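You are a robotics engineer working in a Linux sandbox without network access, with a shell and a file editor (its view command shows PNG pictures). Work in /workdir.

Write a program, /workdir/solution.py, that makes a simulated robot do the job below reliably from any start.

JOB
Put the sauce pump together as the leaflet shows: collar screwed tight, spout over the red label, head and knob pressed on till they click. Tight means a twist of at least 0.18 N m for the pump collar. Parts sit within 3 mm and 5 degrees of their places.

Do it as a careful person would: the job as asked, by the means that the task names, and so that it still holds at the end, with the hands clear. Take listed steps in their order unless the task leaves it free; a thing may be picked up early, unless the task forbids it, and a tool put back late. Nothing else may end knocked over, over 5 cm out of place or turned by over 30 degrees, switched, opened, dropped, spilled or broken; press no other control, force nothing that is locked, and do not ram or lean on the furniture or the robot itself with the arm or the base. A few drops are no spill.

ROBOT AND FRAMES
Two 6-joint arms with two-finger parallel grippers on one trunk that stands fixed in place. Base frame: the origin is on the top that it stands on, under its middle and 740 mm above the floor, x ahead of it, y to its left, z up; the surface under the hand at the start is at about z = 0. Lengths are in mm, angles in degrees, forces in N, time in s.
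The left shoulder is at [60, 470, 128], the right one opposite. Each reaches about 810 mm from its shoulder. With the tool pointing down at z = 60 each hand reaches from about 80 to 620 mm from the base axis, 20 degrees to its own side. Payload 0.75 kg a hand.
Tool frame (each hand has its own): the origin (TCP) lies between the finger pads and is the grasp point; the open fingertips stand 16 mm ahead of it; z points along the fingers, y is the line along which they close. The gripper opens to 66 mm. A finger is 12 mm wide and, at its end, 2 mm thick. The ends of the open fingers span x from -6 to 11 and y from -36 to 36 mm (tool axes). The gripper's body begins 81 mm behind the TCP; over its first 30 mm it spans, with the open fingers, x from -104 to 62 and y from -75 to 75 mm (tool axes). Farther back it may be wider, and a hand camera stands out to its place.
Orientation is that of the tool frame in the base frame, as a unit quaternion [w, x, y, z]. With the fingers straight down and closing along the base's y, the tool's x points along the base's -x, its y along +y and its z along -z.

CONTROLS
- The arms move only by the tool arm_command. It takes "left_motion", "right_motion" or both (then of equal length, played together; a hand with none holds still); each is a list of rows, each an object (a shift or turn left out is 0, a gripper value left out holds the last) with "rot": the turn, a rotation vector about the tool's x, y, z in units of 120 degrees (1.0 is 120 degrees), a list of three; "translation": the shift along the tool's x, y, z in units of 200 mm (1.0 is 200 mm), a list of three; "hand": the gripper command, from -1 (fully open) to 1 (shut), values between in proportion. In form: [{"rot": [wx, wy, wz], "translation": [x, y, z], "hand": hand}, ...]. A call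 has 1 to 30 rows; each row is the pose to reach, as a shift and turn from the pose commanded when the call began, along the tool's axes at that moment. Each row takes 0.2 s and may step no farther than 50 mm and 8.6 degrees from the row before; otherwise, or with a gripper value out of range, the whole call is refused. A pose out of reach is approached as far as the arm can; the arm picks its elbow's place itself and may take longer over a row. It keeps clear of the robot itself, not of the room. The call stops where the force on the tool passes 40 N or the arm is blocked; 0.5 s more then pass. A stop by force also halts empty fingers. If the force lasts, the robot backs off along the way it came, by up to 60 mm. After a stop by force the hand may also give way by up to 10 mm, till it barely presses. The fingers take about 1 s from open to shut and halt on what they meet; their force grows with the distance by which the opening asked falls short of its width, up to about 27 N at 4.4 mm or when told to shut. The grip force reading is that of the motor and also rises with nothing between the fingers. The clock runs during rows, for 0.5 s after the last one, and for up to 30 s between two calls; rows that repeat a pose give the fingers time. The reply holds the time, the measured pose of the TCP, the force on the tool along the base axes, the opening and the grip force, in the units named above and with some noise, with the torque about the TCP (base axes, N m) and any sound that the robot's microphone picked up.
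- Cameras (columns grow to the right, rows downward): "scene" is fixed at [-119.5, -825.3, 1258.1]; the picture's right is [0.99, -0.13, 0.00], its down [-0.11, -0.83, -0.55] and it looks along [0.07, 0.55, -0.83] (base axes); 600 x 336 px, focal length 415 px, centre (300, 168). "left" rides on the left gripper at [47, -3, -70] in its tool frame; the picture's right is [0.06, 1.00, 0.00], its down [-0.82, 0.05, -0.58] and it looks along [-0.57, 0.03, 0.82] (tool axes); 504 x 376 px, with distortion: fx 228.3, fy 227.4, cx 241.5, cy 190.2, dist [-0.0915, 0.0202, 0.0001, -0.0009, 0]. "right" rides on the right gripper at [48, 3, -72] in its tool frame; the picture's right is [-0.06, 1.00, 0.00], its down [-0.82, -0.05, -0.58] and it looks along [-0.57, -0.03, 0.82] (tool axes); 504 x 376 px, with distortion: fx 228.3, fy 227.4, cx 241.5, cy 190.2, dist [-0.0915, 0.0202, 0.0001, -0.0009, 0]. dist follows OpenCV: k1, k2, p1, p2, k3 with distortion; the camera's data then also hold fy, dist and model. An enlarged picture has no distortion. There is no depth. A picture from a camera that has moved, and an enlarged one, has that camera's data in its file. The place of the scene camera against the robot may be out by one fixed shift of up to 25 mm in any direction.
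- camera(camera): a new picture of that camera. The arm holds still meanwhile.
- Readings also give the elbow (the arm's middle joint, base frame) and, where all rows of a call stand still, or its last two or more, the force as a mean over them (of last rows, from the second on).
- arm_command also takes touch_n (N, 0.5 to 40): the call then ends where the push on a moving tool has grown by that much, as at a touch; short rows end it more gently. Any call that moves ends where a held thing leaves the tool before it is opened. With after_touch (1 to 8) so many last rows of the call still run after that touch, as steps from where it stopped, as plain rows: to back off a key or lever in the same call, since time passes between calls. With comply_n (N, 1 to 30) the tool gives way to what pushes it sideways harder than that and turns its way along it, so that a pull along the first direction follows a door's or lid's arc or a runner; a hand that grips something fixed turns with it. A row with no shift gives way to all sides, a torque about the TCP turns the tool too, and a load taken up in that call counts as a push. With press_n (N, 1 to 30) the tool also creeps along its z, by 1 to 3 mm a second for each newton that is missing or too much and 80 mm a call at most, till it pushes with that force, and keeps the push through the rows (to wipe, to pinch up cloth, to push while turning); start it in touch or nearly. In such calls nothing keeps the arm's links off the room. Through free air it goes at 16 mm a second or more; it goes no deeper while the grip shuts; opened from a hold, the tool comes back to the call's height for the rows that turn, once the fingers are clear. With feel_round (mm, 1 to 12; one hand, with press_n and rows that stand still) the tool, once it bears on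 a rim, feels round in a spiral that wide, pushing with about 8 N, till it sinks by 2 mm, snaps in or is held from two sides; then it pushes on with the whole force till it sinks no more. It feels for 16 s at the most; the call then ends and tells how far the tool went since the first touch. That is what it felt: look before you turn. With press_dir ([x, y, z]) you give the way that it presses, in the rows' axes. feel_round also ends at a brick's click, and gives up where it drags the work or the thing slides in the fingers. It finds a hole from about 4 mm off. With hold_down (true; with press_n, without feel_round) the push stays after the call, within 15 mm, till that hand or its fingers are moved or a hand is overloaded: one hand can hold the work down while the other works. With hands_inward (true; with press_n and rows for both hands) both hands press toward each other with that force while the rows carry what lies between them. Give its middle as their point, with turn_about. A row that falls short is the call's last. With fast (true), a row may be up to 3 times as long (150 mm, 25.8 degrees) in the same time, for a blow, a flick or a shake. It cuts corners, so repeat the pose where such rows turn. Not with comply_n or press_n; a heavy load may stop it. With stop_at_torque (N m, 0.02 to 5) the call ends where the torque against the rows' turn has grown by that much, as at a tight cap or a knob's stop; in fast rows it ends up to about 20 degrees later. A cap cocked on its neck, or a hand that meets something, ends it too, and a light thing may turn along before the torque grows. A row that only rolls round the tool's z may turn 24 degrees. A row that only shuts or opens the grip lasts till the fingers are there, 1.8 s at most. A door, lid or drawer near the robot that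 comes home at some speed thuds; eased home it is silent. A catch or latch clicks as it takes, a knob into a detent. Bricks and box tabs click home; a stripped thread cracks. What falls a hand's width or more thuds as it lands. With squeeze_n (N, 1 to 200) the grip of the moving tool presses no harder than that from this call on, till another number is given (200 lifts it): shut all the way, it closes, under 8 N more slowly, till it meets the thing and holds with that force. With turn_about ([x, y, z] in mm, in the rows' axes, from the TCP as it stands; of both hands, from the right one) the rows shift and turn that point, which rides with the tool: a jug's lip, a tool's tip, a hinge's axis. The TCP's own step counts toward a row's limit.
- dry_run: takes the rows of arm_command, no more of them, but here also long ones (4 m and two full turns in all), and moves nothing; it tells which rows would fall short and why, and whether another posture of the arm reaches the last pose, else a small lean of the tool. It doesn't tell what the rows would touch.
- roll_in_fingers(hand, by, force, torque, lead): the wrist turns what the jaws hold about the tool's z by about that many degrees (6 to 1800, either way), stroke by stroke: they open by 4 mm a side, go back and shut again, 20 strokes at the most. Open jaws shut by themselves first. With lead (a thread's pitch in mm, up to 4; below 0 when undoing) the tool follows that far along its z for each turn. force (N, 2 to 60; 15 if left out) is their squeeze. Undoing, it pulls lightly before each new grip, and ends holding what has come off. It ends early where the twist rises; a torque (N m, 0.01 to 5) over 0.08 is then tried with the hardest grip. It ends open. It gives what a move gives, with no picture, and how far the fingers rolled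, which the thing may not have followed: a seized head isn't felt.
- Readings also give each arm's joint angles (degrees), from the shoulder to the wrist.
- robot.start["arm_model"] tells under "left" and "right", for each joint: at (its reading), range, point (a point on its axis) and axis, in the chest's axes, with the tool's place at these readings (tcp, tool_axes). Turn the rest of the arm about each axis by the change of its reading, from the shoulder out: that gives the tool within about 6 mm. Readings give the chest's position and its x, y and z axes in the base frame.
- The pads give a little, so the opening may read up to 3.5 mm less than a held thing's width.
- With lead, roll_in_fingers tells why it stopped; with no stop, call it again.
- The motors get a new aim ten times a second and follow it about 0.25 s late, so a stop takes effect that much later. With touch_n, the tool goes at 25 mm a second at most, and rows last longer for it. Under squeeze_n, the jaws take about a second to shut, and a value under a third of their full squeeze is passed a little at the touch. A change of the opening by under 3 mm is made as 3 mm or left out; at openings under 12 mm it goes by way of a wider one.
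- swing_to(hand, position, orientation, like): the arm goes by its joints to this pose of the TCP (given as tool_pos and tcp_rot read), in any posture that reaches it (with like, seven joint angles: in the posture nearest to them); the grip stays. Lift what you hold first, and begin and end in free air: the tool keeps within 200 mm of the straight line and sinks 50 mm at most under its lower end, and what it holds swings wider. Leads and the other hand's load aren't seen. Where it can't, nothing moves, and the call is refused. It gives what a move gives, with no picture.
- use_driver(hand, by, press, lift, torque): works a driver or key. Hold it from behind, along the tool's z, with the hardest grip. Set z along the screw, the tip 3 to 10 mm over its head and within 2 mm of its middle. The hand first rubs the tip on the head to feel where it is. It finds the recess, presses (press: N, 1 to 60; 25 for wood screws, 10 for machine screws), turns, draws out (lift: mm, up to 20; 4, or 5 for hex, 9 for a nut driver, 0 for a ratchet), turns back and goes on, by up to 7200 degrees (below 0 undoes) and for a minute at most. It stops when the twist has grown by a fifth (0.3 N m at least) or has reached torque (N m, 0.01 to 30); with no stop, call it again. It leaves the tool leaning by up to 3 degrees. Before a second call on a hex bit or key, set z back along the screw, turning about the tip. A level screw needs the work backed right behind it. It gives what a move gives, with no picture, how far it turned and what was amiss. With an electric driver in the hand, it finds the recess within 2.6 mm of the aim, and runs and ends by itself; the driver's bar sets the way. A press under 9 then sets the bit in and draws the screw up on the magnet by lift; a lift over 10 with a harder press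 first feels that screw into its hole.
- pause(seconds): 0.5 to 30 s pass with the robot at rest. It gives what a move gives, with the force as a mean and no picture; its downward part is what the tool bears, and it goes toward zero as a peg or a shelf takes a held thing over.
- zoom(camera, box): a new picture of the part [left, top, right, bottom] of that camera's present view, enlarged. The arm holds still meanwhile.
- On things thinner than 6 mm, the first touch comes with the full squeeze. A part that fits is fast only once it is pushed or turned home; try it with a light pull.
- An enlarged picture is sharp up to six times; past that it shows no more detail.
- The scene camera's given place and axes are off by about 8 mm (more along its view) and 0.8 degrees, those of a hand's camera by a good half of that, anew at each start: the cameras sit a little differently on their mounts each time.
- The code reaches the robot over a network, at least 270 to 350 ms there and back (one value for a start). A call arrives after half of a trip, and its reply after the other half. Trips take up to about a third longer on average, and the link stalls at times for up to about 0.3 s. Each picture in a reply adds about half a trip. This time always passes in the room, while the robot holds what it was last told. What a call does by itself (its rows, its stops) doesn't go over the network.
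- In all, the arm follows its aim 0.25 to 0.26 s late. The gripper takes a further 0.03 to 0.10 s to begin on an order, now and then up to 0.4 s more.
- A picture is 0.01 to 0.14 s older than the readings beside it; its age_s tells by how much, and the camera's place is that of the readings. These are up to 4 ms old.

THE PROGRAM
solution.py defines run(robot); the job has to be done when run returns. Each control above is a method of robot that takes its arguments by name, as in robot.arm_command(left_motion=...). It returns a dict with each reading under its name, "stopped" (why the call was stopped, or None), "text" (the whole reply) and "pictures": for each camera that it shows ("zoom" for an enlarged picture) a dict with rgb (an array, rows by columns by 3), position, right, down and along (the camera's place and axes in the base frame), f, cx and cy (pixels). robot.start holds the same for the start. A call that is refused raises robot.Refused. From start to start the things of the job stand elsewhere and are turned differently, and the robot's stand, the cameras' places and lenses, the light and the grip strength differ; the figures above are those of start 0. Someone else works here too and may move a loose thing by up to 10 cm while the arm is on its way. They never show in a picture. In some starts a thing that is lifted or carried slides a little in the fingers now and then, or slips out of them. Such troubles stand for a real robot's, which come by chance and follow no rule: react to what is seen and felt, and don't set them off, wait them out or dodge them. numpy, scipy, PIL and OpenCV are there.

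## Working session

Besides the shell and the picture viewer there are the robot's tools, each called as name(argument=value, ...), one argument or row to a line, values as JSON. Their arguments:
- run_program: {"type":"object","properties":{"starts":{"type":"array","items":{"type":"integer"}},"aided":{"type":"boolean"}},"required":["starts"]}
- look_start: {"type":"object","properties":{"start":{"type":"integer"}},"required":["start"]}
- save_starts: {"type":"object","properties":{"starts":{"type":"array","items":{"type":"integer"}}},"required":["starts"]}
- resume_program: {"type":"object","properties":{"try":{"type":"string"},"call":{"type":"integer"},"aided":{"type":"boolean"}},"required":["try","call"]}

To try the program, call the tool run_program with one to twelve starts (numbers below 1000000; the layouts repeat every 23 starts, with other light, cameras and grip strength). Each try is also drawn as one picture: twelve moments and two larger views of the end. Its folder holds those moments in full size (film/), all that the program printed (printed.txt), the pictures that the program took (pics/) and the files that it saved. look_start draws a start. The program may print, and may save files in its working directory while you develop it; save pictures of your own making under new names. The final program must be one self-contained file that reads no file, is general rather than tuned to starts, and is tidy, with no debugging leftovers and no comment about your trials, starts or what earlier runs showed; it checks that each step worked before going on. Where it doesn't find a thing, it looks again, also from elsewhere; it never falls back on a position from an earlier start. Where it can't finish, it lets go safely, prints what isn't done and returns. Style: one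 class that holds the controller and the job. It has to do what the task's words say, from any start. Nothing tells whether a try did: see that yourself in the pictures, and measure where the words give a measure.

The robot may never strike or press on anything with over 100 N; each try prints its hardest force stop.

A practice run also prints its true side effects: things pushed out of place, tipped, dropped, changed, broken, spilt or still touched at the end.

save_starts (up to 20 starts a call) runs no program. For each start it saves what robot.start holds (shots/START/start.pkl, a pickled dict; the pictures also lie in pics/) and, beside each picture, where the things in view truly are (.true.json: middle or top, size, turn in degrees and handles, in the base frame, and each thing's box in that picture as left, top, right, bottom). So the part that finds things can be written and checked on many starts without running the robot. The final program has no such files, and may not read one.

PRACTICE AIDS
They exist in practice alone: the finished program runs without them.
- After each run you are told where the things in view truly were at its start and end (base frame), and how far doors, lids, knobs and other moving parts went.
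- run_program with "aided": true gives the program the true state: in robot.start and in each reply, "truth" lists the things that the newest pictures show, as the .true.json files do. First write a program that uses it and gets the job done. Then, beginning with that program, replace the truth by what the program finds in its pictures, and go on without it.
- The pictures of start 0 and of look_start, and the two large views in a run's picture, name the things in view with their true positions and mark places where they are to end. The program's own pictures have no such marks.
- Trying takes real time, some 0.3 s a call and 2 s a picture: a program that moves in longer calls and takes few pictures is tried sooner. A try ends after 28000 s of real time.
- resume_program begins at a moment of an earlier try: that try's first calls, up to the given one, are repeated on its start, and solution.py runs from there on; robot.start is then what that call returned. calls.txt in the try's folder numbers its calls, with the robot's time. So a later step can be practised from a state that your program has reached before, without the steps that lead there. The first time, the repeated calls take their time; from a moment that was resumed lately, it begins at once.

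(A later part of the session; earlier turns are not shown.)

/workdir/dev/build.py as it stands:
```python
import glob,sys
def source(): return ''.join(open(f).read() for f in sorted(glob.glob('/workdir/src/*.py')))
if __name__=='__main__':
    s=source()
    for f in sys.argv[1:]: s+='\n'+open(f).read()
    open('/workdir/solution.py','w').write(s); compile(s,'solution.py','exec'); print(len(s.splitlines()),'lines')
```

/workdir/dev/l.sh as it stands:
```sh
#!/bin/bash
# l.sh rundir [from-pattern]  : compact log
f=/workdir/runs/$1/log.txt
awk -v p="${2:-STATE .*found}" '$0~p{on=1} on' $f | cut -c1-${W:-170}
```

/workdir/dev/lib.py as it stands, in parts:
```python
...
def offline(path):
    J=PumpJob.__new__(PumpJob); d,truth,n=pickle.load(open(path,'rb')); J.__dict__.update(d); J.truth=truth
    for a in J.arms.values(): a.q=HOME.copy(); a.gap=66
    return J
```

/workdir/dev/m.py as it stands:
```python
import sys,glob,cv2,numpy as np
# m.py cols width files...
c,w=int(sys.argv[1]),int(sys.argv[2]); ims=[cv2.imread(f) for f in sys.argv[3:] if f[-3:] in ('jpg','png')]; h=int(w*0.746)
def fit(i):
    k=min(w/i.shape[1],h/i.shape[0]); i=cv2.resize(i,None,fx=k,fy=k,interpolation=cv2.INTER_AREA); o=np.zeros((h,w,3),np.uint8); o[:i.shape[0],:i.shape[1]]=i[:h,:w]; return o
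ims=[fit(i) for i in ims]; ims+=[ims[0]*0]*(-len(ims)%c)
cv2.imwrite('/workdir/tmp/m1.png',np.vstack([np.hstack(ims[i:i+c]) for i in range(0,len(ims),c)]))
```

```bash
cd /workdir && W=150 dev/l.sh 026_start35 'STATE .*piston' | grep -v '^   dq' | awk '/STATE 465/{exit} {print}' | awk 'NR>8' | cut -c1-150 | head -90
```

```text
at grip [ 22.5   -5.35 -40.72  -0.03  -0.36   0.18]
gap 0.0 54 22.5
TROUBLE the fingers missed the collar
cpu 168 mem 672
STATE 345_trouble call 345
grip collar right (0, 15, 0) 66.0 1.02
  fit 351 collar right 0.75/0.75 264 moved [1.6 1.7 0.  0.  0.1 0. ] tilt 0.2 vs truth [0.7 2.2 2.7] 0
  fit 353 collar right 0.71/0.71 288 moved [ 0.3  0.  -0.2 -0.   0.  -0. ] tilt 0.2 vs truth [1.  2.3 2.5] 0
  steer right 2 [1.1]
  steer right 1.5 [6.9, 6.9, 6.8, 6.7, 6.8, 6.8, 2.9, 2.5, 1.5]
at grip [-0.25 -1.44 -0.57  0.11 -0.05 -0.08]
gap 51.6 54 29.1
  fit 366 collar right 0.66/0.66 284 moved [-0.1  0.3  0.3 -0.   0.  -0. ] tilt 0.4 vs truth [-0.1  2.2  3.2] 0
  fit 368 collar right 0.69/0.69 284 moved [ 0.  -0.   0.1 -0.1 -0.3 -0. ] tilt 0.6 vs truth [ 1.6 -2.5  1.5] 1
  fit 369 piston right 0.61/0.61 153 moved [-1.1 -2.1  0.  -0.  -0.   0. ] tilt 0.0 vs truth [ 1.5 -2.   0. ] 0
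  fit 371 collar right 0.67/0.67 284 moved [-0.  0. -0. -0.  0.  0.] tilt 0.1 vs truth [ 1.6 -2.5  0.9] 1
  steer right 0.9 [2.4, 2.4, 1.8, 1.6, 1.6, 1.9, 1.5, 1.4, 2.0, 1.4, 1.0]
  fit 383 collar right 0.66/0.66 283 moved [ 0.  -0.   0.1 -0.2 -0.1 -0. ] tilt 0.2 vs truth [ 2.4 -1.   1.3] 1
  steer right 1.2 [1.1]
  st h47 385 lag [ 0.7  1.2 -2.2 -0.   0.   0.1] F [4.1, 11.8, 4.1] M [-0.04, 0.11, 0.02] gap 51.6  []
  st h41 386 lag [ 0.5  0.5 -2.5 -0.1  0.1  0. ] F [3.9, 13.3, 4.3] M [-0.07, 0.08, -0.01] gap 51.6  []
  st h35 387 lag [ 0.4  0.3 -2.3 -0.2  0.1  0. ] F [3.1, 11.5, 2.7] M [-0.02, 0.07, 0.0] gap 51.6  []
  st h29 388 lag [ 0.6  1.4 -1.5  0.1  0.   0. ] F [4.1, 12.1, 4.2] M [-0.05, 0.06, -0.04] gap 51.6  []
  st h23 389 lag [ 0.5  0.7 -1.4 -0.1  0.1  0. ] F [3.0, 9.0, 1.1] M [-0.05, 0.11, -0.02] gap 51.6  []
  st h17 390 lag [ 0.6  0.7 -1.3 -0.   0.   0. ] F [1.5, 8.8, 1.3] M [-0.07, 0.08, 0.01] gap 51.6  []
  st h11 391 lag [-0.1  1.2 -1.3  0.3 -0.   0. ] F [2.5, 11.1, 1.4] M [-0.01, 0.06, -0.05] gap 51.4  []
  st h5 392 lag [-0.3  1.3  3.4  0.6 -0.2  0.1] F [1.4, 10.1, 4.9] M [-0.24, -0.17, -0.07] gap 51.4  []
  st h4 393 lag [-0.3  1.3  4.3  0.6 -0.2  0.1] F [-0.1, 1.3, 0.1] M [0.12, -0.25, -0.04] gap 51.4  []
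  fit 394 collar right 0.58/0.58 226 moved [ 0.   0.3  0.1 -1.1 -0.2  0. ] tilt 0.6 vs truth [ 2.3 -0.3  1.3] 0
  fit 400 lid right 0.82/0.82 119 moved [ 1.9  0.5  0.3  0.  -0.  -0.1] tilt 0.1 vs truth [ 4.4 -1.5 -0.2] 0
  fit 401 collar right 0.71/0.71 294 moved [-0.7  0.  -0.7 -0.1 -0.4 -0. ] tilt 0.4 vs truth [ 3.7 -1.5  0.3] 0
inspect collar [-0.7  0.   7.3] 0.4
screw right -315 0.0
  fit 404 collar right 0.70/0.70 235 moved [-0.4  0.8  0.2  0.1 -0.1 -0. ] tilt 0.1 vs truth [ 4.  -0.7  0.6] 0
  steer right 1.2 [1.7, 1.4, 0.8]
  st a-45 45 409 lag [-0.5  0.   4.5  0.2 -0.1  0.4] F [-0.2, 0.4, 1.8] M [-0.09, 0.06, 0.14] gap 51.2  []
  st a-90 90 410 lag [-1.2  0.4  4.7  0.5 -0.1  0.2] F [1.2, 5.8, 4.2] M [0.13, -0.08, 0.07] gap 51.2  []
  st a-135 135 411 lag [-1.1  0.8  4.8  0.5 -0.5  0.4] F [-2.0, -4.2, -0.5] M [0.2, -0.39, 0.0] gap 51.2  []
  st a-180 180 412 lag [-1.   1.1  4.9  0.3 -0.5  0.3] F [-1.1, -1.8, 0.4] M [0.13, -0.31, 0.02] gap 51.2  []
  st a-225 225 413 lag [-0.3  0.8  5.4  0.7 -0.2  0. ] F [-1.3, 0.6, 0.7] M [-0.22, 0.13, -0.01] gap 51.2  []
  st a-270 270 414 lag [-0.4  0.6  4.3  0.4 -0.2  0.2] F [-0.6, 0.9, 1.5] M [0.13, -0.26, -0.02] gap 51.2  []
  st a-315 315 415 lag [-0.2  0.9  4.9  0.6 -0.4  0.5] F [0.6, 6.0, 3.1] M [0.04, -0.42, 0.06] gap 51.2  []
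  steer right 1.2 [3.4, 1.8, 1.3, 0.9]
  st a-45 360 423 lag [ 0.7  0.5  2.3  0.1 -0.1  0.1] F [0.5, 3.2, 1.1] M [0.0, 0.0, -0.02] gap 52.8  []
  st a-90 405 424 lag [-0.1 -0.2  2.7  0.  -0.1  0.3] F [-1.1, -5.0, 0.1] M [0.14, -0.22, 0.12] gap 52.8  []
  st a-135 450 425 lag [-1.4  0.1  3.1  0.  -0.1  0.4] F [-1.9, -3.9, 0.4] M [-0.03, -0.38, 0.05] gap 52.8  []
  st a-180 495 426 lag [-2.8  0.7  2.5  0.3 -0.1  0.4] F [-2.1, -5.2, -0.1] M [-0.13, -0.27, -0.04] gap 52.8  []
  st a-225 540 427 lag [-2.4  1.4  2.4  0.3 -0.   0.5] F [-2.4, -2.5, 0.2] M [0.14, -0.08, 0.01] gap 52.8  []
  st a-270 585 428 lag [-1.4  2.4  2.3  0.9 -0.1  0.2] F [1.1, 7.0, 3.1] M [-0.19, 0.01, -0.05] gap 52.8  []
  st a-315 630 429 lag [-0.2  1.6  2.3  0.7 -0.5  0.7] F [-1.7, -4.2, 1.3] M [0.24, -0.35, 0.08] gap 52.8  []
  steer right 1.2 [1.3, 2.0, 1.7, 2.1, 1.3, 1.0]
  st a-45 675 439 lag [ 0.7  1.8  3.3  0.2 -0.1 -0.1] F [2.6, 8.2, 8.7] M [-0.23, -0.07, -0.01] gap 51.2  []
  st a-90 720 440 lag [-0.2  2.1  3.3  0.4 -0.2  0.1] F [1.4, 4.8, 5.7] M [-0.16, -0.24, -0.08] gap 51.2  []
  st a-135 765 441 lag [-1.3  2.2  4.   0.5 -0.5  0.4] F [-1.8, -1.8, 2.3] M [-0.11, -0.64, -0.04] gap 51.2  []
  st a-180 810 442 lag [-2.1  2.6  4.3  0.7 -0.5  0.3] F [-3.0, -7.8, 0.8] M [0.13, -0.34, 0.06] gap 51.2  []
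  st a-225 855 443 lag [-1.2  2.6  4.7  1.  -0.2  0.4] F [-3.1, -7.1, 0.2] M [0.21, -0.19, 0.1] gap 51.2  []
  st a-270 900 444 lag [-1.   3.2  3.4  0.8 -0.2  0.2] F [0.6, 9.7, 7.2] M [-0.13, 0.04, 0.02] gap 51.2  []
  st a-315 945 445 lag [ 0.2  3.2  3.9  0.9 -0.6  0.2] F [1.0, 5.8, 3.2] M [-0.04, -0.4, 0.01] gap 51.2  []
  steer right 1.2 [2.7, 2.2, 0.8]
  st a-45 990 452 lag [-3.6  1.6  2.1 -0.  -0.1  0.4] F [0.3, 3.7, 1.3] M [-0.27, 0.05, 0.09] gap 52.8  []
  st a-90 1035 453 lag [-3.2  3.1  2.2  0.5 -0.1  0.4] F [1.7, 11.6, 6.5] M [-0.21, 0.01, 0.05] gap 52.8  []
  st a-135 1080 454 lag [-1.6  3.6  2.2  0.5 -0.4  0.1] F [1.5, 12.8, 5.5] M [-0.16, -0.36, -0.06] gap 52.8  []
stopped stopped in row 3 (right hand): the torque grew by the amount asked; the commanded pose is now the measured one
  st a-180 1125 455 lag [-2.6  3.   2.3  0.2 -0.4 32.5] F [-0.5, 0.8, 1.1] M [0.07, -0.01, -0.32] gap 52.8 stopped in row 3 (right hand): the torque g
  steer right 1.2 [2.2, 1.4, 0.7]
stopped stopped in row 3 (right hand): the torque grew by the amount asked; the commanded pose is now the measured one
  st a-45 1305 461 lag [ 2.4 -1.6  3.6  0.  -0.2 40.3] F [-0.2, 1.2, -0.2] M [0.24, 0.01, -0.25] gap 51.6 stopped in row 3 (right hand): the torque gr
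TROUBLE the collar does not come tight
cpu 173 mem 672
```

```bash
cd /workdir && W=190 dev/l.sh 026_start35 'STATE .*_collar' | grep -v '^   dq' | head -24; echo ....; W=170 dev/l.sh 026_start35 'STATE .*_head' | grep -v '^   dq' | head -42; python3 - <<'E'
import pickle,glob
import sys; sys.path.insert(0,'dev')
from lib import *
J=offline(glob.glob('runs/026_start35/state_*_collar.pkl')[0]); print(J.truth['pump collar']); print(J.truth['blue peg board'])
E
```

```text
STATE 484_collar call 484
  TRUE collar ([185.0, 6.0, 142.0], [129.0, 155.0], 166.0, 0)
  TRUE crock ([185.0, 6.0, 60.0], [0.0, 120.0], 41.0, 0)
grip ring left (-45, 10.5, 0) 48 0.51
  fit 489 ring left 0.84/0.79 234 moved [-1.5  0.  -0.2  0.  -0.  -0. ] tilt 0.0 vs truth [ 6.1 -1.9 -0.1] 0
  fit 491 ring left 0.81/0.63 286 moved [-0.2  0.   0.2  0.   0.   0. ] tilt 0.0 vs truth [ 5.9 -1.9  0.1] 0
  steer left 2 [1.8]
  steer left 1.5 [1.8, 0.9]
at grip [ 0.2  -0.85  0.18  0.06  0.11 -0.05]
gap 26.8 28 28.8
  fit 497 ring left 0.81/0.54 316 moved [-0.1 -0.   0.2  0.1  0.1 -0. ] tilt 0.2 vs truth [ 5.9 -2.3  0.1] 0
  fit 500 ring left 0.81/0.77 321 moved [ 0.6  0.3 -0.  -0.1  0.1 -0. ] tilt 0.6 vs truth [ 3.2 -0.7  0.6] 0
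  fit 501 piston left 0.88/0.88 84 moved [ 1.4  0.   0.5 -0.   0.  -0. ] tilt 0.0 vs truth [ 4.1 -0.9  0.5] 0
  fit 503 ring left 0.81/0.67 321 moved [-0.  -0.  -0.1 -0.1 -0.1 -0.1] tilt 0.5 vs truth [ 3.4 -0.   0.7] 1
  steer left 0.9 [1.5, 1.1, 0.8]
  fit 507 ring left 0.79/0.61 322 moved [ 0.  -0.  -0.  -0.1 -0.  -0. ] tilt 0.1 vs truth [ 3.5 -0.4  0.9] 1
  steer left 1.2 [1.1]
  st h43 509 lag [ 0.5 -0.3  0.9 -0.2 -0.1 -0.3] F [0.2, 0.3, -0.6] M [-0.11, 0.05, -0.09] gap 26.6  []
  st h37 510 lag [ 0.6 -0.4  2.4 -0.2 -0.2 -0.1] F [3.6, -4.1, 2.9] M [0.17, 0.0, 0.0] gap 26.6  []
  st h31 511 lag [ 0.1  0.1  0.8 -0.2 -0.   0. ] F [0.3, 0.1, -0.7] M [-0.05, 0.11, -0.11] gap 26.6  []
  st h25 515 lag [-0.5 -0.3  4.3 -0.6 -0.2 -0.2] F [1.1, -1.2, 2.4] M [0.14, 0.0, -0.06] gap 26.6  []
  st h19 519 lag [-0.2 -0.6  6.3 -0.8 -0.1 -0.2] F [0.5, 2.7, 1.1] M [-0.05, 0.07, -0.03] gap 26.6  []
  st h13 523 lag [-0.1 -0.6  6.5 -0.7  0.  -0. ] F [-1.1, 1.1, 2.1] M [-0.03, -0.05, 0.08] gap 26.6  []
  st h7 527 lag [-0.4 -0.5  8.1 -0.9  0.1 -0.2] F [0.5, -0.8, 5.0] M [0.15, -0.01, -0.01] gap 26.6  []
....
STATE 625_head call 625
  TRUE head ([205.0, -17.0, 208.0], [189.0, 228.0], 42.0, 0)
  TRUE crock ([185.0, 6.0, 60.0], [0.0, 120.0], 41.0, 0)
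grip knob left (30, 10, 0) 58 0.51
  fit 629 knob left 0.65/0.65 227 moved [ 2.  -1.   1.4 -4.1  0.9 -0. ] tilt 4.2 vs truth [ 3.8 -2.9  1.4] 0
  fit 631 knob left 0.57/0.57 259 moved [-0.1  0.5  0.6 -0.   0.1 -0.1] tilt 4.2 vs truth [ 3.7 -2.4  2. ] 0
  steer left 2 [2.2, 3.0, 0.8]
  steer left 1.5 [1.9, 0.2]
at grip [-0.05 -0.23 -0.08  0.02  0.14 -0.03]
gap 36.2 38 28.9
  fit 639 knob left 0.49/0.49 257 moved [-0.1 -1.2 -0.2  5.9 -1.8 -0.1] tilt 2.1 vs truth [ 4.  -3.5  0.8] 0
  fit 641 knob left 0.47/0.47 270 moved [-0.1 -0.1 -0.3  1.7  0.7  0.1] tilt 2.0 vs truth [ 4.9 -0.8 -1.2] 1
  fit 642 head left 0.73/0.73 189 moved [ 1.3  1.4 -0.4  0.  -0.  -0.1] tilt 0.1 vs truth [ 4.8 -0.1 -0.4] 0
  fit 644 knob left 0.48/0.48 272 moved [ 0.  -0.   0.   0.1  0.4  0.1] tilt 0.5 vs truth [ 6.2 -3.2 -0.1] 1
  steer left 0.9 [1.5, 0.5]
  fit 647 knob left 0.50/0.50 274 moved [-0.  -0.1 -0.1 -0.4 -0.2 -0. ] tilt 0.4 vs truth [ 5.6 -2.6  0.5] 1
  steer left 1.2 [0.9]
  st h6 652 lag [-0.2  0.2  3.3 -0.4 -0.2  0.1] F [0.3, -1.6, 1.0] M [0.09, 0.12, -0.04] gap 36.2  []
  st h0 656 lag [-0.2 -1.3  8.9 -1.2 -0.3  0.3] F [-0.2, 0.3, 4.2] M [-0.03, 0.01, 0.0] gap 36.2  []
  st h-0 660 lag [-0.5 -1.1  9.4 -1.3 -0.2  0.3] F [0.3, -2.3, 5.5] M [0.05, 0.11, -0.01] gap 36.2  []
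  fit 661 knob left 0.49/0.49 273 moved [-0.   0.   0.  -0.3 -0.1 -0. ] tilt 1.6 vs truth [ 6.1 -3.1  0.5] 3
TROUBLE the knob would not go in
cpu 206 mem 672
STATE 662_trouble call 662
  fit 666 knob left 0.52/0.52 274 moved [0.  0.3 0.3 1.6 0.2 0. ] tilt 1.5 vs truth [ 5.6 -2.9  0.8] 1
  fit 667 head left 0.77/0.77 113 moved [-0.4 -2.1 -0.   0.1  0.1 -0.4] tilt 0.1 vs truth [ 4.4 -1.2 -0. ] 1
  fit 669 knob left 0.47/0.47 277 moved [ 0.  -0.  -0.1 -0.5 -0.   0. ] tilt 0.5 vs truth [ 5.6 -2.4  0.9] 3
  steer left 0.9 [1.5, 1.8, 0.7]
  fit 673 knob left 0.49/0.49 274 moved [ 0.   0.2 -0.  -0.5  0.3  0.2] tilt 0.6 vs truth [ 6.  -2.2  0.5] 2
  steer left 1.2 [1.1]
  st h6 675 lag [ 0.7  0.5  0.4 -0.1 -0.4  0. ] F [-0.6, 1.1, -1.8] M [0.01, 0.04, -0.03] gap 36.2  []
  st h0 676 lag [ 0.9  0.3  2.3 -0.2 -0.4  0. ] F [-0.1, -3.2, 1.3] M [0.11, -0.01, -0.04] gap 36.2  []
  st h-0 677 lag [ 0.3  0.1  2.7 -0.2 -0.2  0. ] F [-1.4, 2.2, -0.4] M [-0.05, -0.1, -0.02] gap 36.2  []
  fit 678 knob left 0.52/0.52 273 moved [0.1 0.2 0.1 0.1 0.3 0.1] tilt 0.1 vs truth [ 5.7 -2.5  0.8] 2
  fit 684 lid left 0.98/0.98 70 moved [-0.   1.   0.4 -0.   0.   0.1] tilt 0.0 vs truth [ 4.9 -1.1 -0.1] 0
  fit 685 knob left 0.55/0.55 289 moved [ 0.7 -0.6  0.7  0.1  0.1 -0. ] tilt 0.1 vs truth [ 5.  -0.4  1.5] 0
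inspect knob [ 0.7 -0.6  3.2] 0.1
  fit 688 knob left 0.80/0.80 218 moved [ 0.6 -0.4 -0.5 -0.   0.  -0. ] tilt 0.1 vs truth [ 4.9 -0.1  1. ] 0
  steer left 1.2 [1.4, 0.7]
  st press 0 692 lag [ 0.2 -0.7  3.3 -0.6 -0.   0.1] F [0.3, -3.8, 3.4] M [0.07, 0.1, 0.06] gap 11.6  []
  st press -3 693 lag [-0.4 -0.4  6.1 -0.4 -0.2  0.1] F [-1.0, 5.5, -0.2] M [-0.14, -0.02, -0.06] gap 11.6  []
  st press -6 694 lag [-0.2 -0.5  9.  -1.  -0.3  0.1] F [-0.4, 1.7, 3.5] M [-0.11, -0.04, 0.0] gap 11.6  []
{'name': 'pump collar', 'centre': [185.0, 6.0, 142.0], 'size': [54.0, 54.0, 26.0], 'yaw': 166.0, 'tilt': 0, 'foot_top_z': [129.0, 155.0]}
{'name': 'blue peg board', 'centre': [282.0, 188.0, 27.0], 'size': [200.0, 230.0, 54.0], 'yaw': 43.0, 'tilt': 0, 'foot_top_z': [0.0, 54.0]}
```

```bash
cd /workdir && grep -n -B12 -A6 "force" runs/026_start35/log.txt | grep -v dq | cut -c1-200 | tail -32; python3 dev/m.py 3 500 runs/026_start35/fits/06{29,39,44,47,85,88}*knob.jpg
```

```text
393-  st press -3 549 lag [ 0.1 -0.2  6.7  0.1  0.   0.3] F [0.2, 2.6, 1.9] M [-0.09, -0.09, 0.03] gap 20.4  []
394-  st press -6 550 lag [ 0.2  0.1  9.7 -0.6 -0.1  0.1] F [0.9, -0.8, 5.7] M [0.02, 0.08, -0.05] gap 20.4  []
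395-  st press -9 551 lag [ 0.2  0.6 10.7 -0.2 -0.1  0.1] F [-3.3, 9.9, 2.8] M [-0.14, 0.03, 0.0] gap 20.4  []
396-  st press -12 552 lag [ 0.2  0.5 13.7 -0.2 -0.1  0.1] F [-1.1, 5.0, 8.6] M [0.01, 0.11, -0.02] gap 20.4  []
397-  st press -15 553 lag [ 0.2  0.4 16.7 -0.2 -0.1  0.1] F [0.3, -1.4, 13.8] M [0.16, 0.2, -0.05] gap 20.4  []
398-  st press -18 554 lag [ 0.2  0.3 19.7 -0.4 -0.1  0.1] F [-1.5, 3.5, 13.4] M [0.06, 0.12, 0.0] gap 20.4  []
399-  st press -21 555 lag [ 0.2  0.1 22.8 -0.5 -0.1  0.1] F [-2.6, 8.4, 13.2] M [-0.15, 0.07, -0.03] gap 20.4  []
400-  st press -24 556 lag [ 0.2  0.1 25.8 -0.6 -0.1  0.1] F [0.0, 1.2, 19.8] M [0.23, 0.2, -0.04] gap 20.4  []
401-  st press -27 557 lag [ 0.2 -0.1 28.9 -0.7 -0.3  0.1] F [0.7, 1.6, 20.9] M [0.09, 0.35, -0.09] gap 20.4  []
402-  st press -30 558 lag [ 0.2 -0.2 31.9 -0.6 -0.2  0.1] F [-3.3, 13.1, 18.4] M [-0.18, 0.26, -0.04] gap 20.4  []
403-  st press -33 559 lag [ 0.2 -0.3 34.8 -0.4 -0.1  0.1] F [-1.7, 11.8, 21.8] M [-0.04, 0.28, -0.12] gap 20.4  []
404-  st press -36 560 lag [ 0.2 -0.3 37.9 -0.5 -0.1  0.3] F [-1.5, 8.4, 27.5] M [0.03, 0.26, -0.06] gap 20.4  []
405:stopped stopped in row 16 (left hand): the force on the tool passed its limit at 40 N (the readings are from after the stop); the commanded pose is now the measured one
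406:  st press -39 561 lag [ 0.2 -0.4 40.8 -0.5 -0.1  0.1] F [0.7, -3.3, 0.7] M [-0.03, 0.01, 0.02] gap 20.4 stopped in row 16 (left hand): the force on the tool passed its limit at 40 N (the readings
407-  fit 565 lid left 0.90/0.90 169 moved [-0.6  1.5  1.2 -0.   0.  -0.1] tilt 0.0 vs truth [ 4.8 -0.1  0.7] 0
408-  fit 566 ring left 0.76/0.76 227 moved [ 0.1 -1.   0.5 -0.1  0.  -0. ] tilt 0.1 vs truth [ 4.8 -0.1  0.5] 0
409-inspect ring [ 0.1 -1.   0.5] 0.1
410-cpu 188 mem 672
411-STATE 566_ring call 566
412-  TRUE ring ([185.0, 5.0, 162.0], [155.0, 169.0], -100.0, 0)
```

View /workdir/tmp/m1.png

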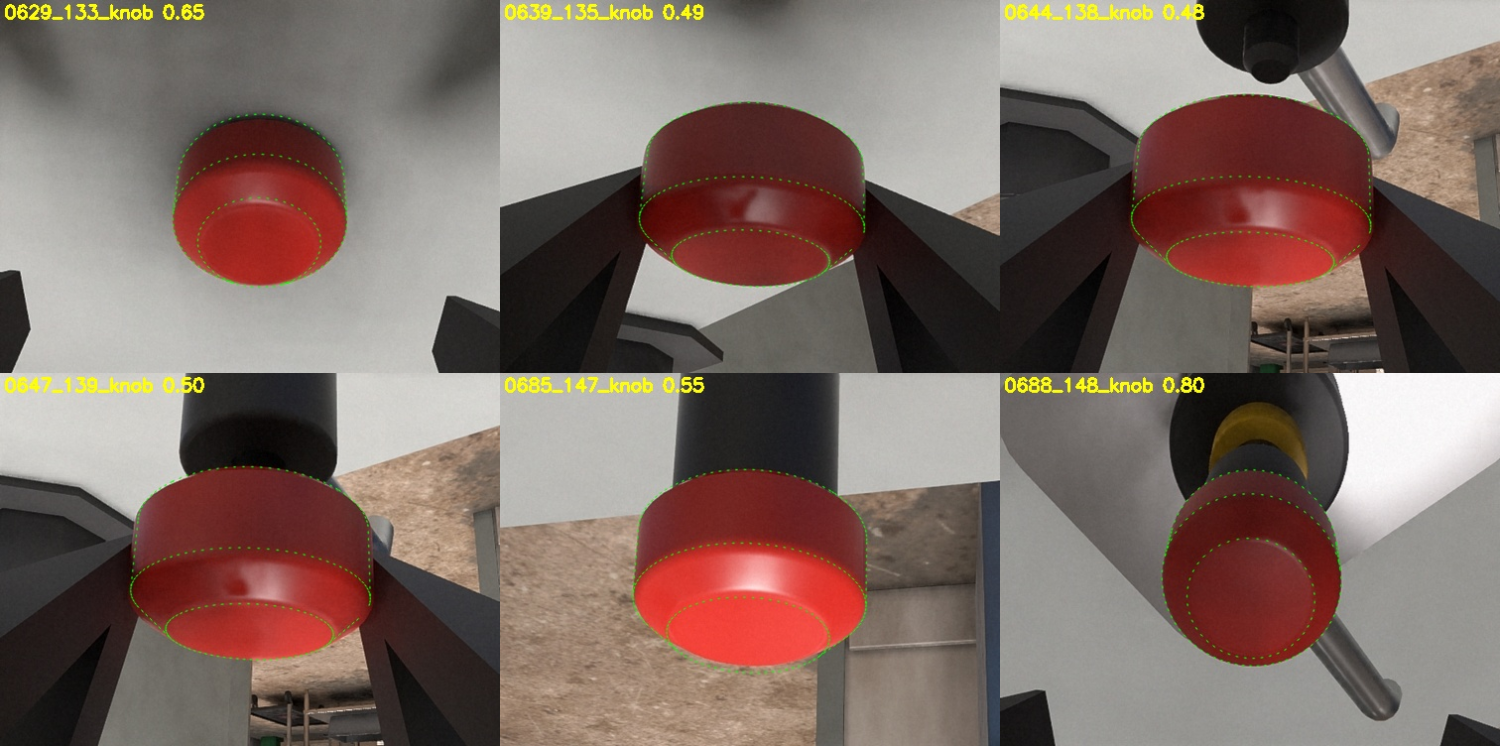

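```bash
cd /workdir && cat dev/shapefit.py && sed -n 110,190p src/b_shapes.py
```

```text
from scipy.spatial import cKDTree
def shapefit(make,p0,cases,rounds=(6,4,3,2,2),sig=2.0,verbose=True):
    """cases: list of dict(views=[(view,extra)],T,spread). make(p,extra)->shape"""
    p=np.array(p0,float); sig=np.broadcast_to(sig,len(p))
    for c in cases: c.setdefault('pose',c['T'])
    for reach in rounds:
        n=len(p); H=np.diag(1/sig**2); g=(np.array(p0)-p)/sig**2; cache={}
        def mk(k,x):
            if (k,x) not in cache:
                q=p.copy()
                if k>=0: q[k]+=0.05
                cache[k,x]=make(q,x)
            return cache[k,x]
        for c in cases:
            A=[];B=[];r=[];w=[]
            for v,x in c['views']:
                e=edges_seen(v,mk(-1,x),c['pose'],4)
                if len(e.pixels)<5: continue
                off,cl=match_edges(v,e,reach); J=[]
                eye=apply(inv(c['pose']),v.pose[:3,3]); sp=0.7*norm(c['pose'][:3,3]-v.pose[:3,3])/v.f
                def dist(k):
                    rows=np.vstack([piece_edges(pc,eye,sp) for pc in mk(k,x)]); P=apply(c['pose'],rows[:,:3])
                    i=cKDTree(P).query(e.points)[1]; a=project(v,P[i]); t=project(v,P[i]+.05*rows[i,3:6]@c['pose'][:3,:3].T)-a
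                    nn=t[:,::-1]*[1,-1]/(norm(t,axis=1)[:,None]+1e-12); nn*=np.sign((nn*e.normals).sum(1))[:,None]
                    return ((a-e.pixels)*nn).sum(1)
                d0=dist(-1); lim=3*v.f/norm(c['pose'][:3,3]-v.pose[:3,3])
                J=np.array([(dist(k)-d0)/.05 for k in range(n)]).T; good=abs(J).max(1)<lim
                A.append(J*good[:,None]); B.append(np.einsum('ni,nij->nj',e.normals,e.motion)@c['spread']); r.append(off); w.append(good*e.weights*cl/(1+(off/(reach/2))**2)**2)
            A=np.vstack(A);B=np.vstack(B);r=np.concatenate(r);w=np.concatenate(w)
            u=np.linalg.lstsq(c['spread'],gap_between(c['T'],c['pose']),rcond=None)[0]
            Hb=inv(B.T@(B*w[:,None])+np.eye(len(u))); Hab=A.T@(B*w[:,None]); gb=B.T@(w*r)-u
            H+=A.T@(A*w[:,None])-Hab@Hb@Hab.T; g+=A.T@(w*r)-Hab@Hb@gb; c['_']=(Hb,Hab,gb); c['rms']=np.sqrt((w*r*r).sum()/w.sum()); c['w']=w.mean()
        d=np.linalg.solve(H,g); p+=d
        for c in cases:
            Hb,Hab,gb=c['_']; c['pose']=nudged(c['pose'],c['spread']@(Hb@(gb-Hab.T@d)))
    if verbose: print('p',np.round(p,2).tolist(),'\nsd',np.sqrt(np.diag(inv(H))),'\nrms',np.array([c['rms'] for c in cases]),'\nw',np.array([c['w'] for c in cases]))
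    return p
                < np.where((here <= 0) & (there > 0), cuts, 1).min(1))
    to_piece = inv(piece.frame)
    p, e = apply(to_piece, points), apply(to_piece, eye)
    reach = piece.core + piece.profile[:, 0].max()
    box = np.array([[*-reach, piece.low], [*reach, piece.profile[:, 1].max()]])
    with np.errstate(divide='ignore', invalid='ignore'):
        cuts = (box[:, None] - p) / (e - p)
    enter, leave = np.maximum(cuts.min(0).max(1), 0), np.minimum(cuts.max(0).min(1), 1)
    crossing = np.flatnonzero(leave > enter)
    result = np.zeros(len(p), bool)
    shares = enter[crossing, None] + (leave - enter)[crossing, None] * np.linspace(0, 1, 48) ** 1.5
    rays = points[crossing, None] + shares[..., None] * (eye - points[crossing])[:, None]
    result[crossing] = within(piece, rays).any(1)
    return result


def rim_path(core, radius, spacing):
    """Points round a rim, with their outward directions."""
    count = 4 * max(3, int(np.pi * radius / 2 / spacing))
    azimuth = (np.arange(count) + 0.5) * 2 * np.pi / count
    outward = [np.c_[np.cos(azimuth), np.sin(azimuth)]]
    centres = [np.sign(outward[0]) * core]
    for axis, side in itertools.product((0, 1), (-1, 1)):
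        count = int(2 * core[axis] / spacing)
        centre, way = np.zeros((2, count, 2))
        centre[:, axis] = np.linspace(-core[axis], core[axis], count)
        centre[:, 1 - axis], way[:, 1 - axis] = side * core[1 - axis], side
        centres.append(centre)
        outward.append(way)
    outward = np.vstack(outward)
    return np.vstack(centres) + radius * outward, outward


def block_edges(piece, eye, spacing):
    facing = piece.faces[:, :3] @ eye + piece.faces[:, 3] > 0
    rows = [np.zeros((0, 7))]
    for (start, end), a, b in piece.seams:
        weight = 1 if facing[a] != facing[b] else piece.crease * facing[a]
        count = int(norm(end - start) / spacing + 0.5) * (weight > 0)
        rows.append(np.c_[start + np.outer((np.arange(count) + 0.5) / max(count, 1), end - start),
                          np.tile([*unit(end - start), weight], (count, 1))])
    return np.vstack(rows)


def piece_edges(piece, eye, spacing):
    """Rows of point, direction and weight for the outlines and creases that face the eye."""
    if piece.drawn:
        return piece.drawn(eye, spacing)
    if piece.profile is None:
        return block_edges(piece, eye, spacing)
    eye = apply(inv(piece.frame), eye)
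    corners = piece.profile[:, :2]
    runs = np.roll(corners, -1, 0) - corners
    normals = np.c_[runs[:, 1], -runs[:, 0]] / np.maximum(norm(runs, axis=1), 1e-9)[:, None]
    rows = [np.zeros((0, 7))]
    for k, (r, z, crease) in enumerate(piece.profile):
        if r > 0:
            flat, out = rim_path(piece.core, r, spacing)
            toward = ((eye[:2] - flat) * out).sum(1)
            before, after = (n[0] * toward + n[1] * (eye[2] - z) > 0 for n in normals[[k - 1, k]])
            weight = np.where(before != after, 1.0, crease * (before & after))
            height = np.full(len(flat), z)
            rows.append(np.c_[flat, height, -out[:, 1], out[:, 0], 0 * height, weight][weight > 0])
        count = int(norm(runs[k]) / spacing + 0.5)
        if normals[k, 0] < 0.05 or not count:
            continue
        radii, heights = (corners[k] + np.outer((np.arange(count) + 0.5) / count, runs[k])).T
        quarters = list(itertools.product((-1, 1), (-1, 1))) if piece.core.any() else [(0, 0)]
        for quarter, side in itertools.product(quarters, (-1, 1)):
            centre = piece.core * quarter
            away = eye[:2] - centre
            cosine = (r - normals[k, 1] / normals[k, 0] * (eye[2] - z)) / max(norm(away), 1e-6)
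            if abs(cosine) < 1:
                azimuth = np.radians(heading(away)) + side * np.arccos(cosine)
                out = np.array([np.cos(azimuth), np.sin(azimuth)])
                if (out * quarter >= 0).all():
                    along = np.tile([*unit(np.r_[runs[k, 0] * out, runs[k, 1]]), 1], (count, 1))
                    rows.append(np.c_[centre + np.outer(radii, out), heights, along])
    rows = np.vstack(rows)
    return np.c_[apply(piece.frame, rows[:, :3]), rows[:, 3:6] @ piece.frame[:3, :3].T, rows[:, 6]]
```

```bash
cd /workdir && cat src/d_vision.py
```

```text
# ---------------------------------------------------------------- pictures

BINS = 8


def make_view(picture, pose):
    """A picture without distortion, taken from that pose (x right, y down, z along)."""
    rgb, f, cx, cy = picture['rgb'], picture['f'], picture['cx'], picture['cy']
    if 'dist' in picture:
        lens = np.array([[f, 0, cx], [0, picture['fy'], cy], [0, 0, 1]])
        rgb = cv2.undistort(rgb, lens, np.array(picture['dist']), None,
                            np.array([[f, 0, cx], [0, f, cy], [0, 0, 1]]))
    smooth = cv2.GaussianBlur(rgb.astype(np.float32), (0, 0), 1.0)
    slopes = np.dstack([cv2.Scharr(smooth, -1, 1, 0), cv2.Scharr(smooth, -1, 0, 1)]) / 32
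    steepness = norm(slopes, axis=2)
    return SimpleNamespace(rgb=rgb, pose=pose, f=f, centre=np.array([cx, cy]) - 0.5, slopes=slopes,
                           size=np.array(rgb.shape[1::-1]), maps={}, screens=[], steepness=steepness,
                           grain=max(0.5, np.percentile(steepness, 40)))


def project(view, points):
    local = apply(inv(view.pose), points)
    return view.centre + view.f * local[..., :2] / np.maximum(local[..., 2:], 1)


def in_frame(view, pixels, margin=3):
    return ((pixels > margin) & (pixels < view.size - 1 - margin)).all(-1)


def sight(view, pixels):
    """The directions in which these pixels look."""
    flat = (np.asarray(pixels, float) - view.centre) / view.f
    return np.concatenate([flat, np.ones_like(flat[..., :1])], -1) @ view.pose[:3, :3].T


def on_level(view, pixels, height):
    rays = sight(view, pixels)
    return view.pose[:3, 3] + rays * (height - view.pose[2, 3]) / rays[..., 2:]


def sample(image, pixels):
    pixels = pixels.astype(np.float32)
    return cv2.remap(image, pixels[..., 0], pixels[..., 1], cv2.INTER_LINEAR,
                     borderMode=cv2.BORDER_REPLICATE)


def edge_strength(view, slopes, normals):
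    """From 0 to 1: how clearly these colour slopes show an edge with these normals."""
    across = slopes[..., :3] * normals[..., :1] + slopes[..., 3:] * normals[..., 1:]
    across = np.einsum('...i,...i', across, across)
    whole = np.einsum('...i,...i', slopes, slopes) + 1e-6
    return across / (across + np.float32(2.5 * view.grain) ** 2) * (across / whole) ** 3, across


def edge_maps(view, reach, dense=False):
    """For each of some directions, from 0 to 255: how near a pixel lies to such edges, or how dense they are."""
    key = reach | 1, dense
    if 'edges' not in view.maps:
        angles = np.arange(BINS) * np.pi / BINS
        normals = np.c_[np.cos(angles), np.sin(angles)].astype(np.float32)
        view.maps['edges'] = [(255 * edge_strength(view, view.slopes, n)[0]).astype(np.uint8) for n in normals]
    if key not in view.maps:
        patch = np.ones((reach | 1, reach | 1), np.uint8)
        view.maps[key] = np.array([cv2.blur(m if dense else cv2.dilate(cv2.blur(m, (3, 3)), patch), patch.shape)
                                   for m in view.maps['edges']])
    return view.maps[key]


def unhidden(view, points, screens):
    """Which of these points lie in the picture and behind none of the (shape, pose) screens."""
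    eye = view.pose[:3, 3]
    keep = in_frame(view, project(view, points)) & ((points - eye) @ view.pose[:3, 2] > 10)
    for shape, T in screens:
        for piece in shape:
            keep[keep] = ~hidden(piece, apply(inv(T), points[keep]), apply(inv(T), eye))
    return keep


def edges_seen(view, shape, T, pitch=5):
    """The edge points of a shape at pose T that the view shows, about pitch pixels apart."""
    eye = view.pose[:3, 3]
    spacing = pitch * norm(T[:3, 3] - eye) / view.f
    rows = np.vstack([piece_edges(piece, apply(inv(T), eye), spacing) for piece in shape])
    points = apply(T, rows[:, :3])
    keep = unhidden(view, points, [(shape, T)] + view.screens)
    rows, points = rows[keep], points[keep]
    pixels = project(view, points)
    along = project(view, points + 0.05 * rows[:, 3:6] @ T[:3, :3].T) - pixels
    along /= norm(along, axis=1, keepdims=True) + 1e-12
    moves = [np.tile(axis, (len(points), 1)) for axis in np.eye(3)]
    moves += [np.radians(np.cross(axis, points - T[:3, 3])) for axis in np.eye(3)]
    motion = np.stack([(project(view, points + 0.01 * m) - pixels) * 100 for m in moves], -1)
    return SimpleNamespace(pixels=pixels, along=along, normals=along[:, ::-1] * [1, -1],
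                           weights=rows[:, 6], motion=motion, points=points)


def draw_from(edges, count, rng):
    """Some of the edge points, drawn by their weights, with their shares and the bins of their directions."""
    sizes = np.abs(edges.weights)
    pick = np.searchsorted(np.cumsum(sizes), (rng.permutation(count) + 0.5) * sizes.sum() / count)
    signs = np.sign(edges.weights[pick])
    bins = np.round(np.arctan2(*edges.normals[pick].T[::-1]) * BINS / np.pi).astype(int) % BINS
    return pick, signs / max(1, (signs > 0).sum()), bins


def search_pose(view, shape, T, spread):
    """The pose near T whose edges lie best on the picture's; spread's columns are likely steps."""
    edges = edges_seen(view, shape, T)
    if len(edges.pixels) < 12:
        return T
    rng = np.random.default_rng(0)
    pick, weights, bins = draw_from(edges, 160, rng)
    pixels = edges.pixels[pick]
    motion = (edges.motion[pick] @ spread).reshape(2 * len(pick), -1)
    _, sizes, ways = np.linalg.svd(motion / np.sqrt(len(pick)), full_matrices=False)
    motion = (motion @ ways.T).astype(np.float32)
    reach = 2
    while np.prod(np.maximum(1, 3 * sizes / reach)) > 5000:
        reach *= 2
    guesses = rng.normal(size=(5000, len(sizes))) * 1.2
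    for reach in [reach >> k for k in range(reach.bit_length())] + [1]:
        at = pixels + 0.5 + (guesses.astype(np.float32) @ motion.T).reshape(len(guesses), -1, 2)
        at = np.clip(at, 0, view.size - 1).astype(np.int32)
        scores = edge_maps(view, reach)[bins, at[..., 1], at[..., 0]] @ weights / 255
        best = guesses[np.argsort(0.008 * (guesses ** 2).sum(1) - scores)[:80]]
        scatter = np.minimum(0.6, 0.4 * reach / (sizes + 1e-6))
        guesses = np.vstack([best, np.repeat(best, 25, 0) + rng.normal(size=(2000, len(sizes))) * scatter])
    return nudged(T, spread @ ways.T @ guesses[0])


def match_edges(view, edges, reach):
    """How far off, in pixels, the picture shows each edge point, and how clearly."""
    steps = np.arange(-2 * reach - 1, 2 * reach + 2) / 2
    across = edges.pixels[:, None] + steps[:, None] * edges.normals[:, None]
    spots = [across + k * edges.along[:, None] for k in (-2, 0, 2)]
    slopes = np.dstack([sum(sample(part, s) for s in spots) / 3
                        for part in (view.slopes[..., :3].copy(), view.slopes[..., 3:].copy())])
    strength, power = edge_strength(view, slopes, edges.normals[:, None])
    size = np.sqrt(power)
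    peak = (size[:, 1:-1] >= size[:, :-2]) & (size[:, 1:-1] > size[:, 2:])
    worth = peak * strength[:, 1:-1] * size[:, 1:-1] ** 0.3 * np.exp(-(steps[1:-1] / reach) ** 2)
    row, k = np.arange(len(size)), worth.argmax(1) + 1
    left, middle, right = size[row, k - 1], size[row, k], size[row, k + 1]
    fine = np.clip((right - left) / np.maximum(2 * (2 * middle - left - right), 1e-6), -0.5, 0.5)
    return steps[k] + fine / 2, strength[row, k] * (worth.max(1) > 0)


def refine_pose(views, shape, T, spread, guess=None, reaches=(4, 3, 2, 2)):
    """Pulls the shape's edges on to those of the views. T and spread tell what was known before.

    The fit holds the pose, the share of the edges that was seen, and the pose's covariance."""
    pose = T if guess is None else guess
    state = np.linalg.lstsq(spread, gap_between(T, pose), rcond=None)[0]
    fit = SimpleNamespace(pose=pose, seen=0.0, count=0, cover=spread @ spread.T)
    for reach in reaches:
        found = [(edges, *match_edges(view, edges, reach)) for view in views
                 for edges in [edges_seen(view, shape, fit.pose)] if len(edges.pixels)]
        if sum(len(offs) for _, offs, _ in found) < 12:
            return fit
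        slope = np.vstack([np.einsum('ni,nij->nj', e.normals, e.motion) for e, _, _ in found]) @ spread
        weights = np.concatenate([e.weights for e, _, _ in found])
        offs, clear = (np.concatenate([f[k] for f in found]) for k in (1, 2))
        step = np.zeros(len(state))
        for scale in (reach, reach / 2, reach / 3, reach / 3):
            trust = np.maximum(weights, 0) * clear / (1 + ((offs - slope @ step) / scale) ** 2) ** 2 / 4
            normal = slope.T @ (slope * trust[:, None]) + np.eye(len(state))
            step = np.linalg.solve(normal, slope.T @ (trust * offs) - state)
        state = state + step
        near = np.exp(-((offs - slope @ step) / 1.5) ** 2)
        fit = SimpleNamespace(pose=nudged(fit.pose, spread @ step), count=len(offs),
                              seen=clear * near @ weights / max(1, weights[weights > 0].sum()),
                              cover=spread @ inv(normal) @ spread.T)
    return fit


def fit_pose(view, shape, T, spread):
    guess = search_pose(view, shape, T, spread)
    if norm(gap_between(T, guess)) > 6:
        guess = search_pose(view, shape, guess, 0.4 * spread)
    return refine_pose([view], shape, T, spread, guess)


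def spread_of(shifts, turns, lever=(0, 0, 0)):
    """Independent likely steps along and about the base axes, of a point that far from the pivot."""
    sizes = np.r_[np.broadcast_to(shifts, 3), np.broadcast_to(turns, 3)]
    steps = np.eye(6)
    steps[:3, 3:] = np.radians(np.cross(np.eye(3), lever)).T
    return (steps * sizes)[:, sizes > 0]


def spread_in(frame, shifts, turns, T):
    """Likely steps of a part at T along the axes of a frame, and about them."""
    return np.kron(np.eye(2), frame[:3, :3]) @ spread_of(shifts, turns, apply(inv(frame), T[:3, 3]))


def colours_of(view):
    """The colour class of each pixel."""
    if 'colours' not in view.maps:
        r, g, b = cv2.split(cv2.blur(view.rgb, (3, 3)).astype(np.float32) + 6)
        tests = {BLUE: (b > 1.55 * r) & (b > 1.2 * g), RED: (r > 1.8 * g) & (r > 1.8 * b),
                 YELLOW: (g > 1.7 * b) & (r > 1.7 * b), BLACK: r + g + b < 280}
        view.maps['colours'] = np.select(list(tests.values()), list(tests), PALE).astype(np.uint8)
    return view.maps['colours']


def texture_of(view, point):
    """Which pixels show fine detail, as on a coil or a mirror ball, at the scale of things at that point."""
    if 'texture' not in view.maps:
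        scale = view.f / norm(point - view.pose[:3, 3])
        grey = np.log(view.rgb.mean(2, dtype=np.float32) + 30)
        fine = np.abs(cv2.GaussianBlur(grey, (0, 0), 0.6 * scale) - cv2.GaussianBlur(grey, (0, 0), 1.5 * scale))
        view.maps['texture'] = cv2.GaussianBlur(fine, (0, 0), scale) > 0.025
    return view.maps['texture']


def cells_of(view, points):
    """Rows and columns of the pixels that show these points, or of the nearest at the border."""
    at = np.clip(project(view, points) + 0.5, 0, view.size - 1).astype(np.int32)
    return at[..., 1], at[..., 0]


def explain(view, clouds, grain):
    """Marks the outlines of these clouds of points as known, and maps how far a pixel is from any edge.

    grain is the size of a pixel on the table."""
    known = np.zeros(view.size[::-1], np.uint8)
    for points in clouds:
        ahead = points[(points - view.pose[:3, 3]) @ view.pose[:3, 2] > 20]
        if len(ahead) > 2:
            cv2.fillConvexPoly(known, cv2.convexHull(np.round(project(view, ahead)).astype(np.int32)), 1)
    view.unknown = cv2.dilate(known, np.ones((5, 5), np.uint8)) == 0
    busy = cv2.medianBlur(((view.steepness > 4 * view.grain) & view.unknown).astype(np.uint8), 3)
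    view.calm = cv2.distanceTransform(1 - busy, cv2.DIST_L2, 3) * grain


def looks_like(view, part, points):
    """From 0 to 1: whether enough of these points on a part (last axis but one) have its colours and texture."""
    cells = cells_of(view, points)
    match = np.minimum(1, np.isin(np.arange(PALE + 1), part.colours)[colours_of(view)[cells]].mean(-1) / part.share)
    if part.shiny:
        match *= np.minimum(1, texture_of(view, points.reshape(-1, 3).mean(0))[cells].mean(-1) / 0.8) ** 2
    return match


def body_points(view, part, T):
    """Points inside a part's main piece at pose T that nothing else hides."""
    points = apply(T, part.inside)
    return points[unhidden(view, points, view.screens)]


def distinct(scores, points, apart, count):
    """The indices of the best scores whose points lie that far from those of all better ones."""
    chosen = []
    for k in np.argsort(np.negative(scores)):
        if len(chosen) < count and all(norm(points[k] - points[j]) > apart for j in chosen):
            chosen.append(k)
    return chosen


def scan(view, part, T, offsets, step, twist):
    """The scores and poses with which a part shows best, shifted from T by about one of the offsets.

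    The offsets lie step apart; the part may also be turned by up to twist about the vertical.
    Edges that belong to known things count less, and so do those where edges are everywhere."""
    edges = edges_seen(view, part.shape, T)
    inner = body_points(view, part, T)
    if len(edges.pixels) < 12 or len(inner) < 8:
        return []
    rng = np.random.default_rng(0)
    pick, weights, bins = draw_from(edges, 96, rng)
    middle = apply(T, part.middle)
    points = edges.points[pick]
    swirl = np.radians(np.cross(Z, points - middle))

    def rate(moves, count, reach):
        shifts = moves[:, None, :3] + moves[:, None, 3:] * swirl[:count]
        cells = cells_of(view, points[:count] + shifts)
        near, dense = (edge_maps(view, *kind)[(bins[:count], *cells)] / 255 for kind in ([reach], [21, True]))
        scores = ((near - dense) * (0.5 + 0.5 * view.unknown[cells])) @ np.maximum(weights[:count], -1.0 * (reach < 3))
        body = inner[:count // 2] + moves[:, None, :3]
        return (scores + 0.2 * part.shiny * view.unknown[cells_of(view, body)].mean(1)) * looks_like(view, part, body)

    reach = int(1.2 * step * view.f / norm(middle - view.pose[:3, 3]))
    coarse = np.c_[offsets, np.zeros(len(offsets))]
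    coarse = coarse[np.argsort(-rate(coarse, 24, reach))[:200]]
    scores = rate(coarse, 96, reach)
    guesses = []
    for k in distinct(scores, coarse, 4 * step, 1 + 2 * part.shiny):
        moves = coarse[np.argsort(-scores)[:12]] if not guesses else coarse[[k] * 6]
        for copies, scatter, reach, keep in ((50, 0.6, 2, 6), (40, 0.2, 1, 1)):
            moves = np.repeat(moves, copies, 0)
            moves += rng.normal(size=moves.shape) * [step, step, 0, twist] * scatter
            fine = rate(moves, 96, reach)
            moves = moves[np.argsort(-fine)[:keep]]
        guesses.append((fine.max(), nudged(T, np.r_[moves[0, :3], 0, 0, moves[0, 3]], middle)))
    return guesses
```

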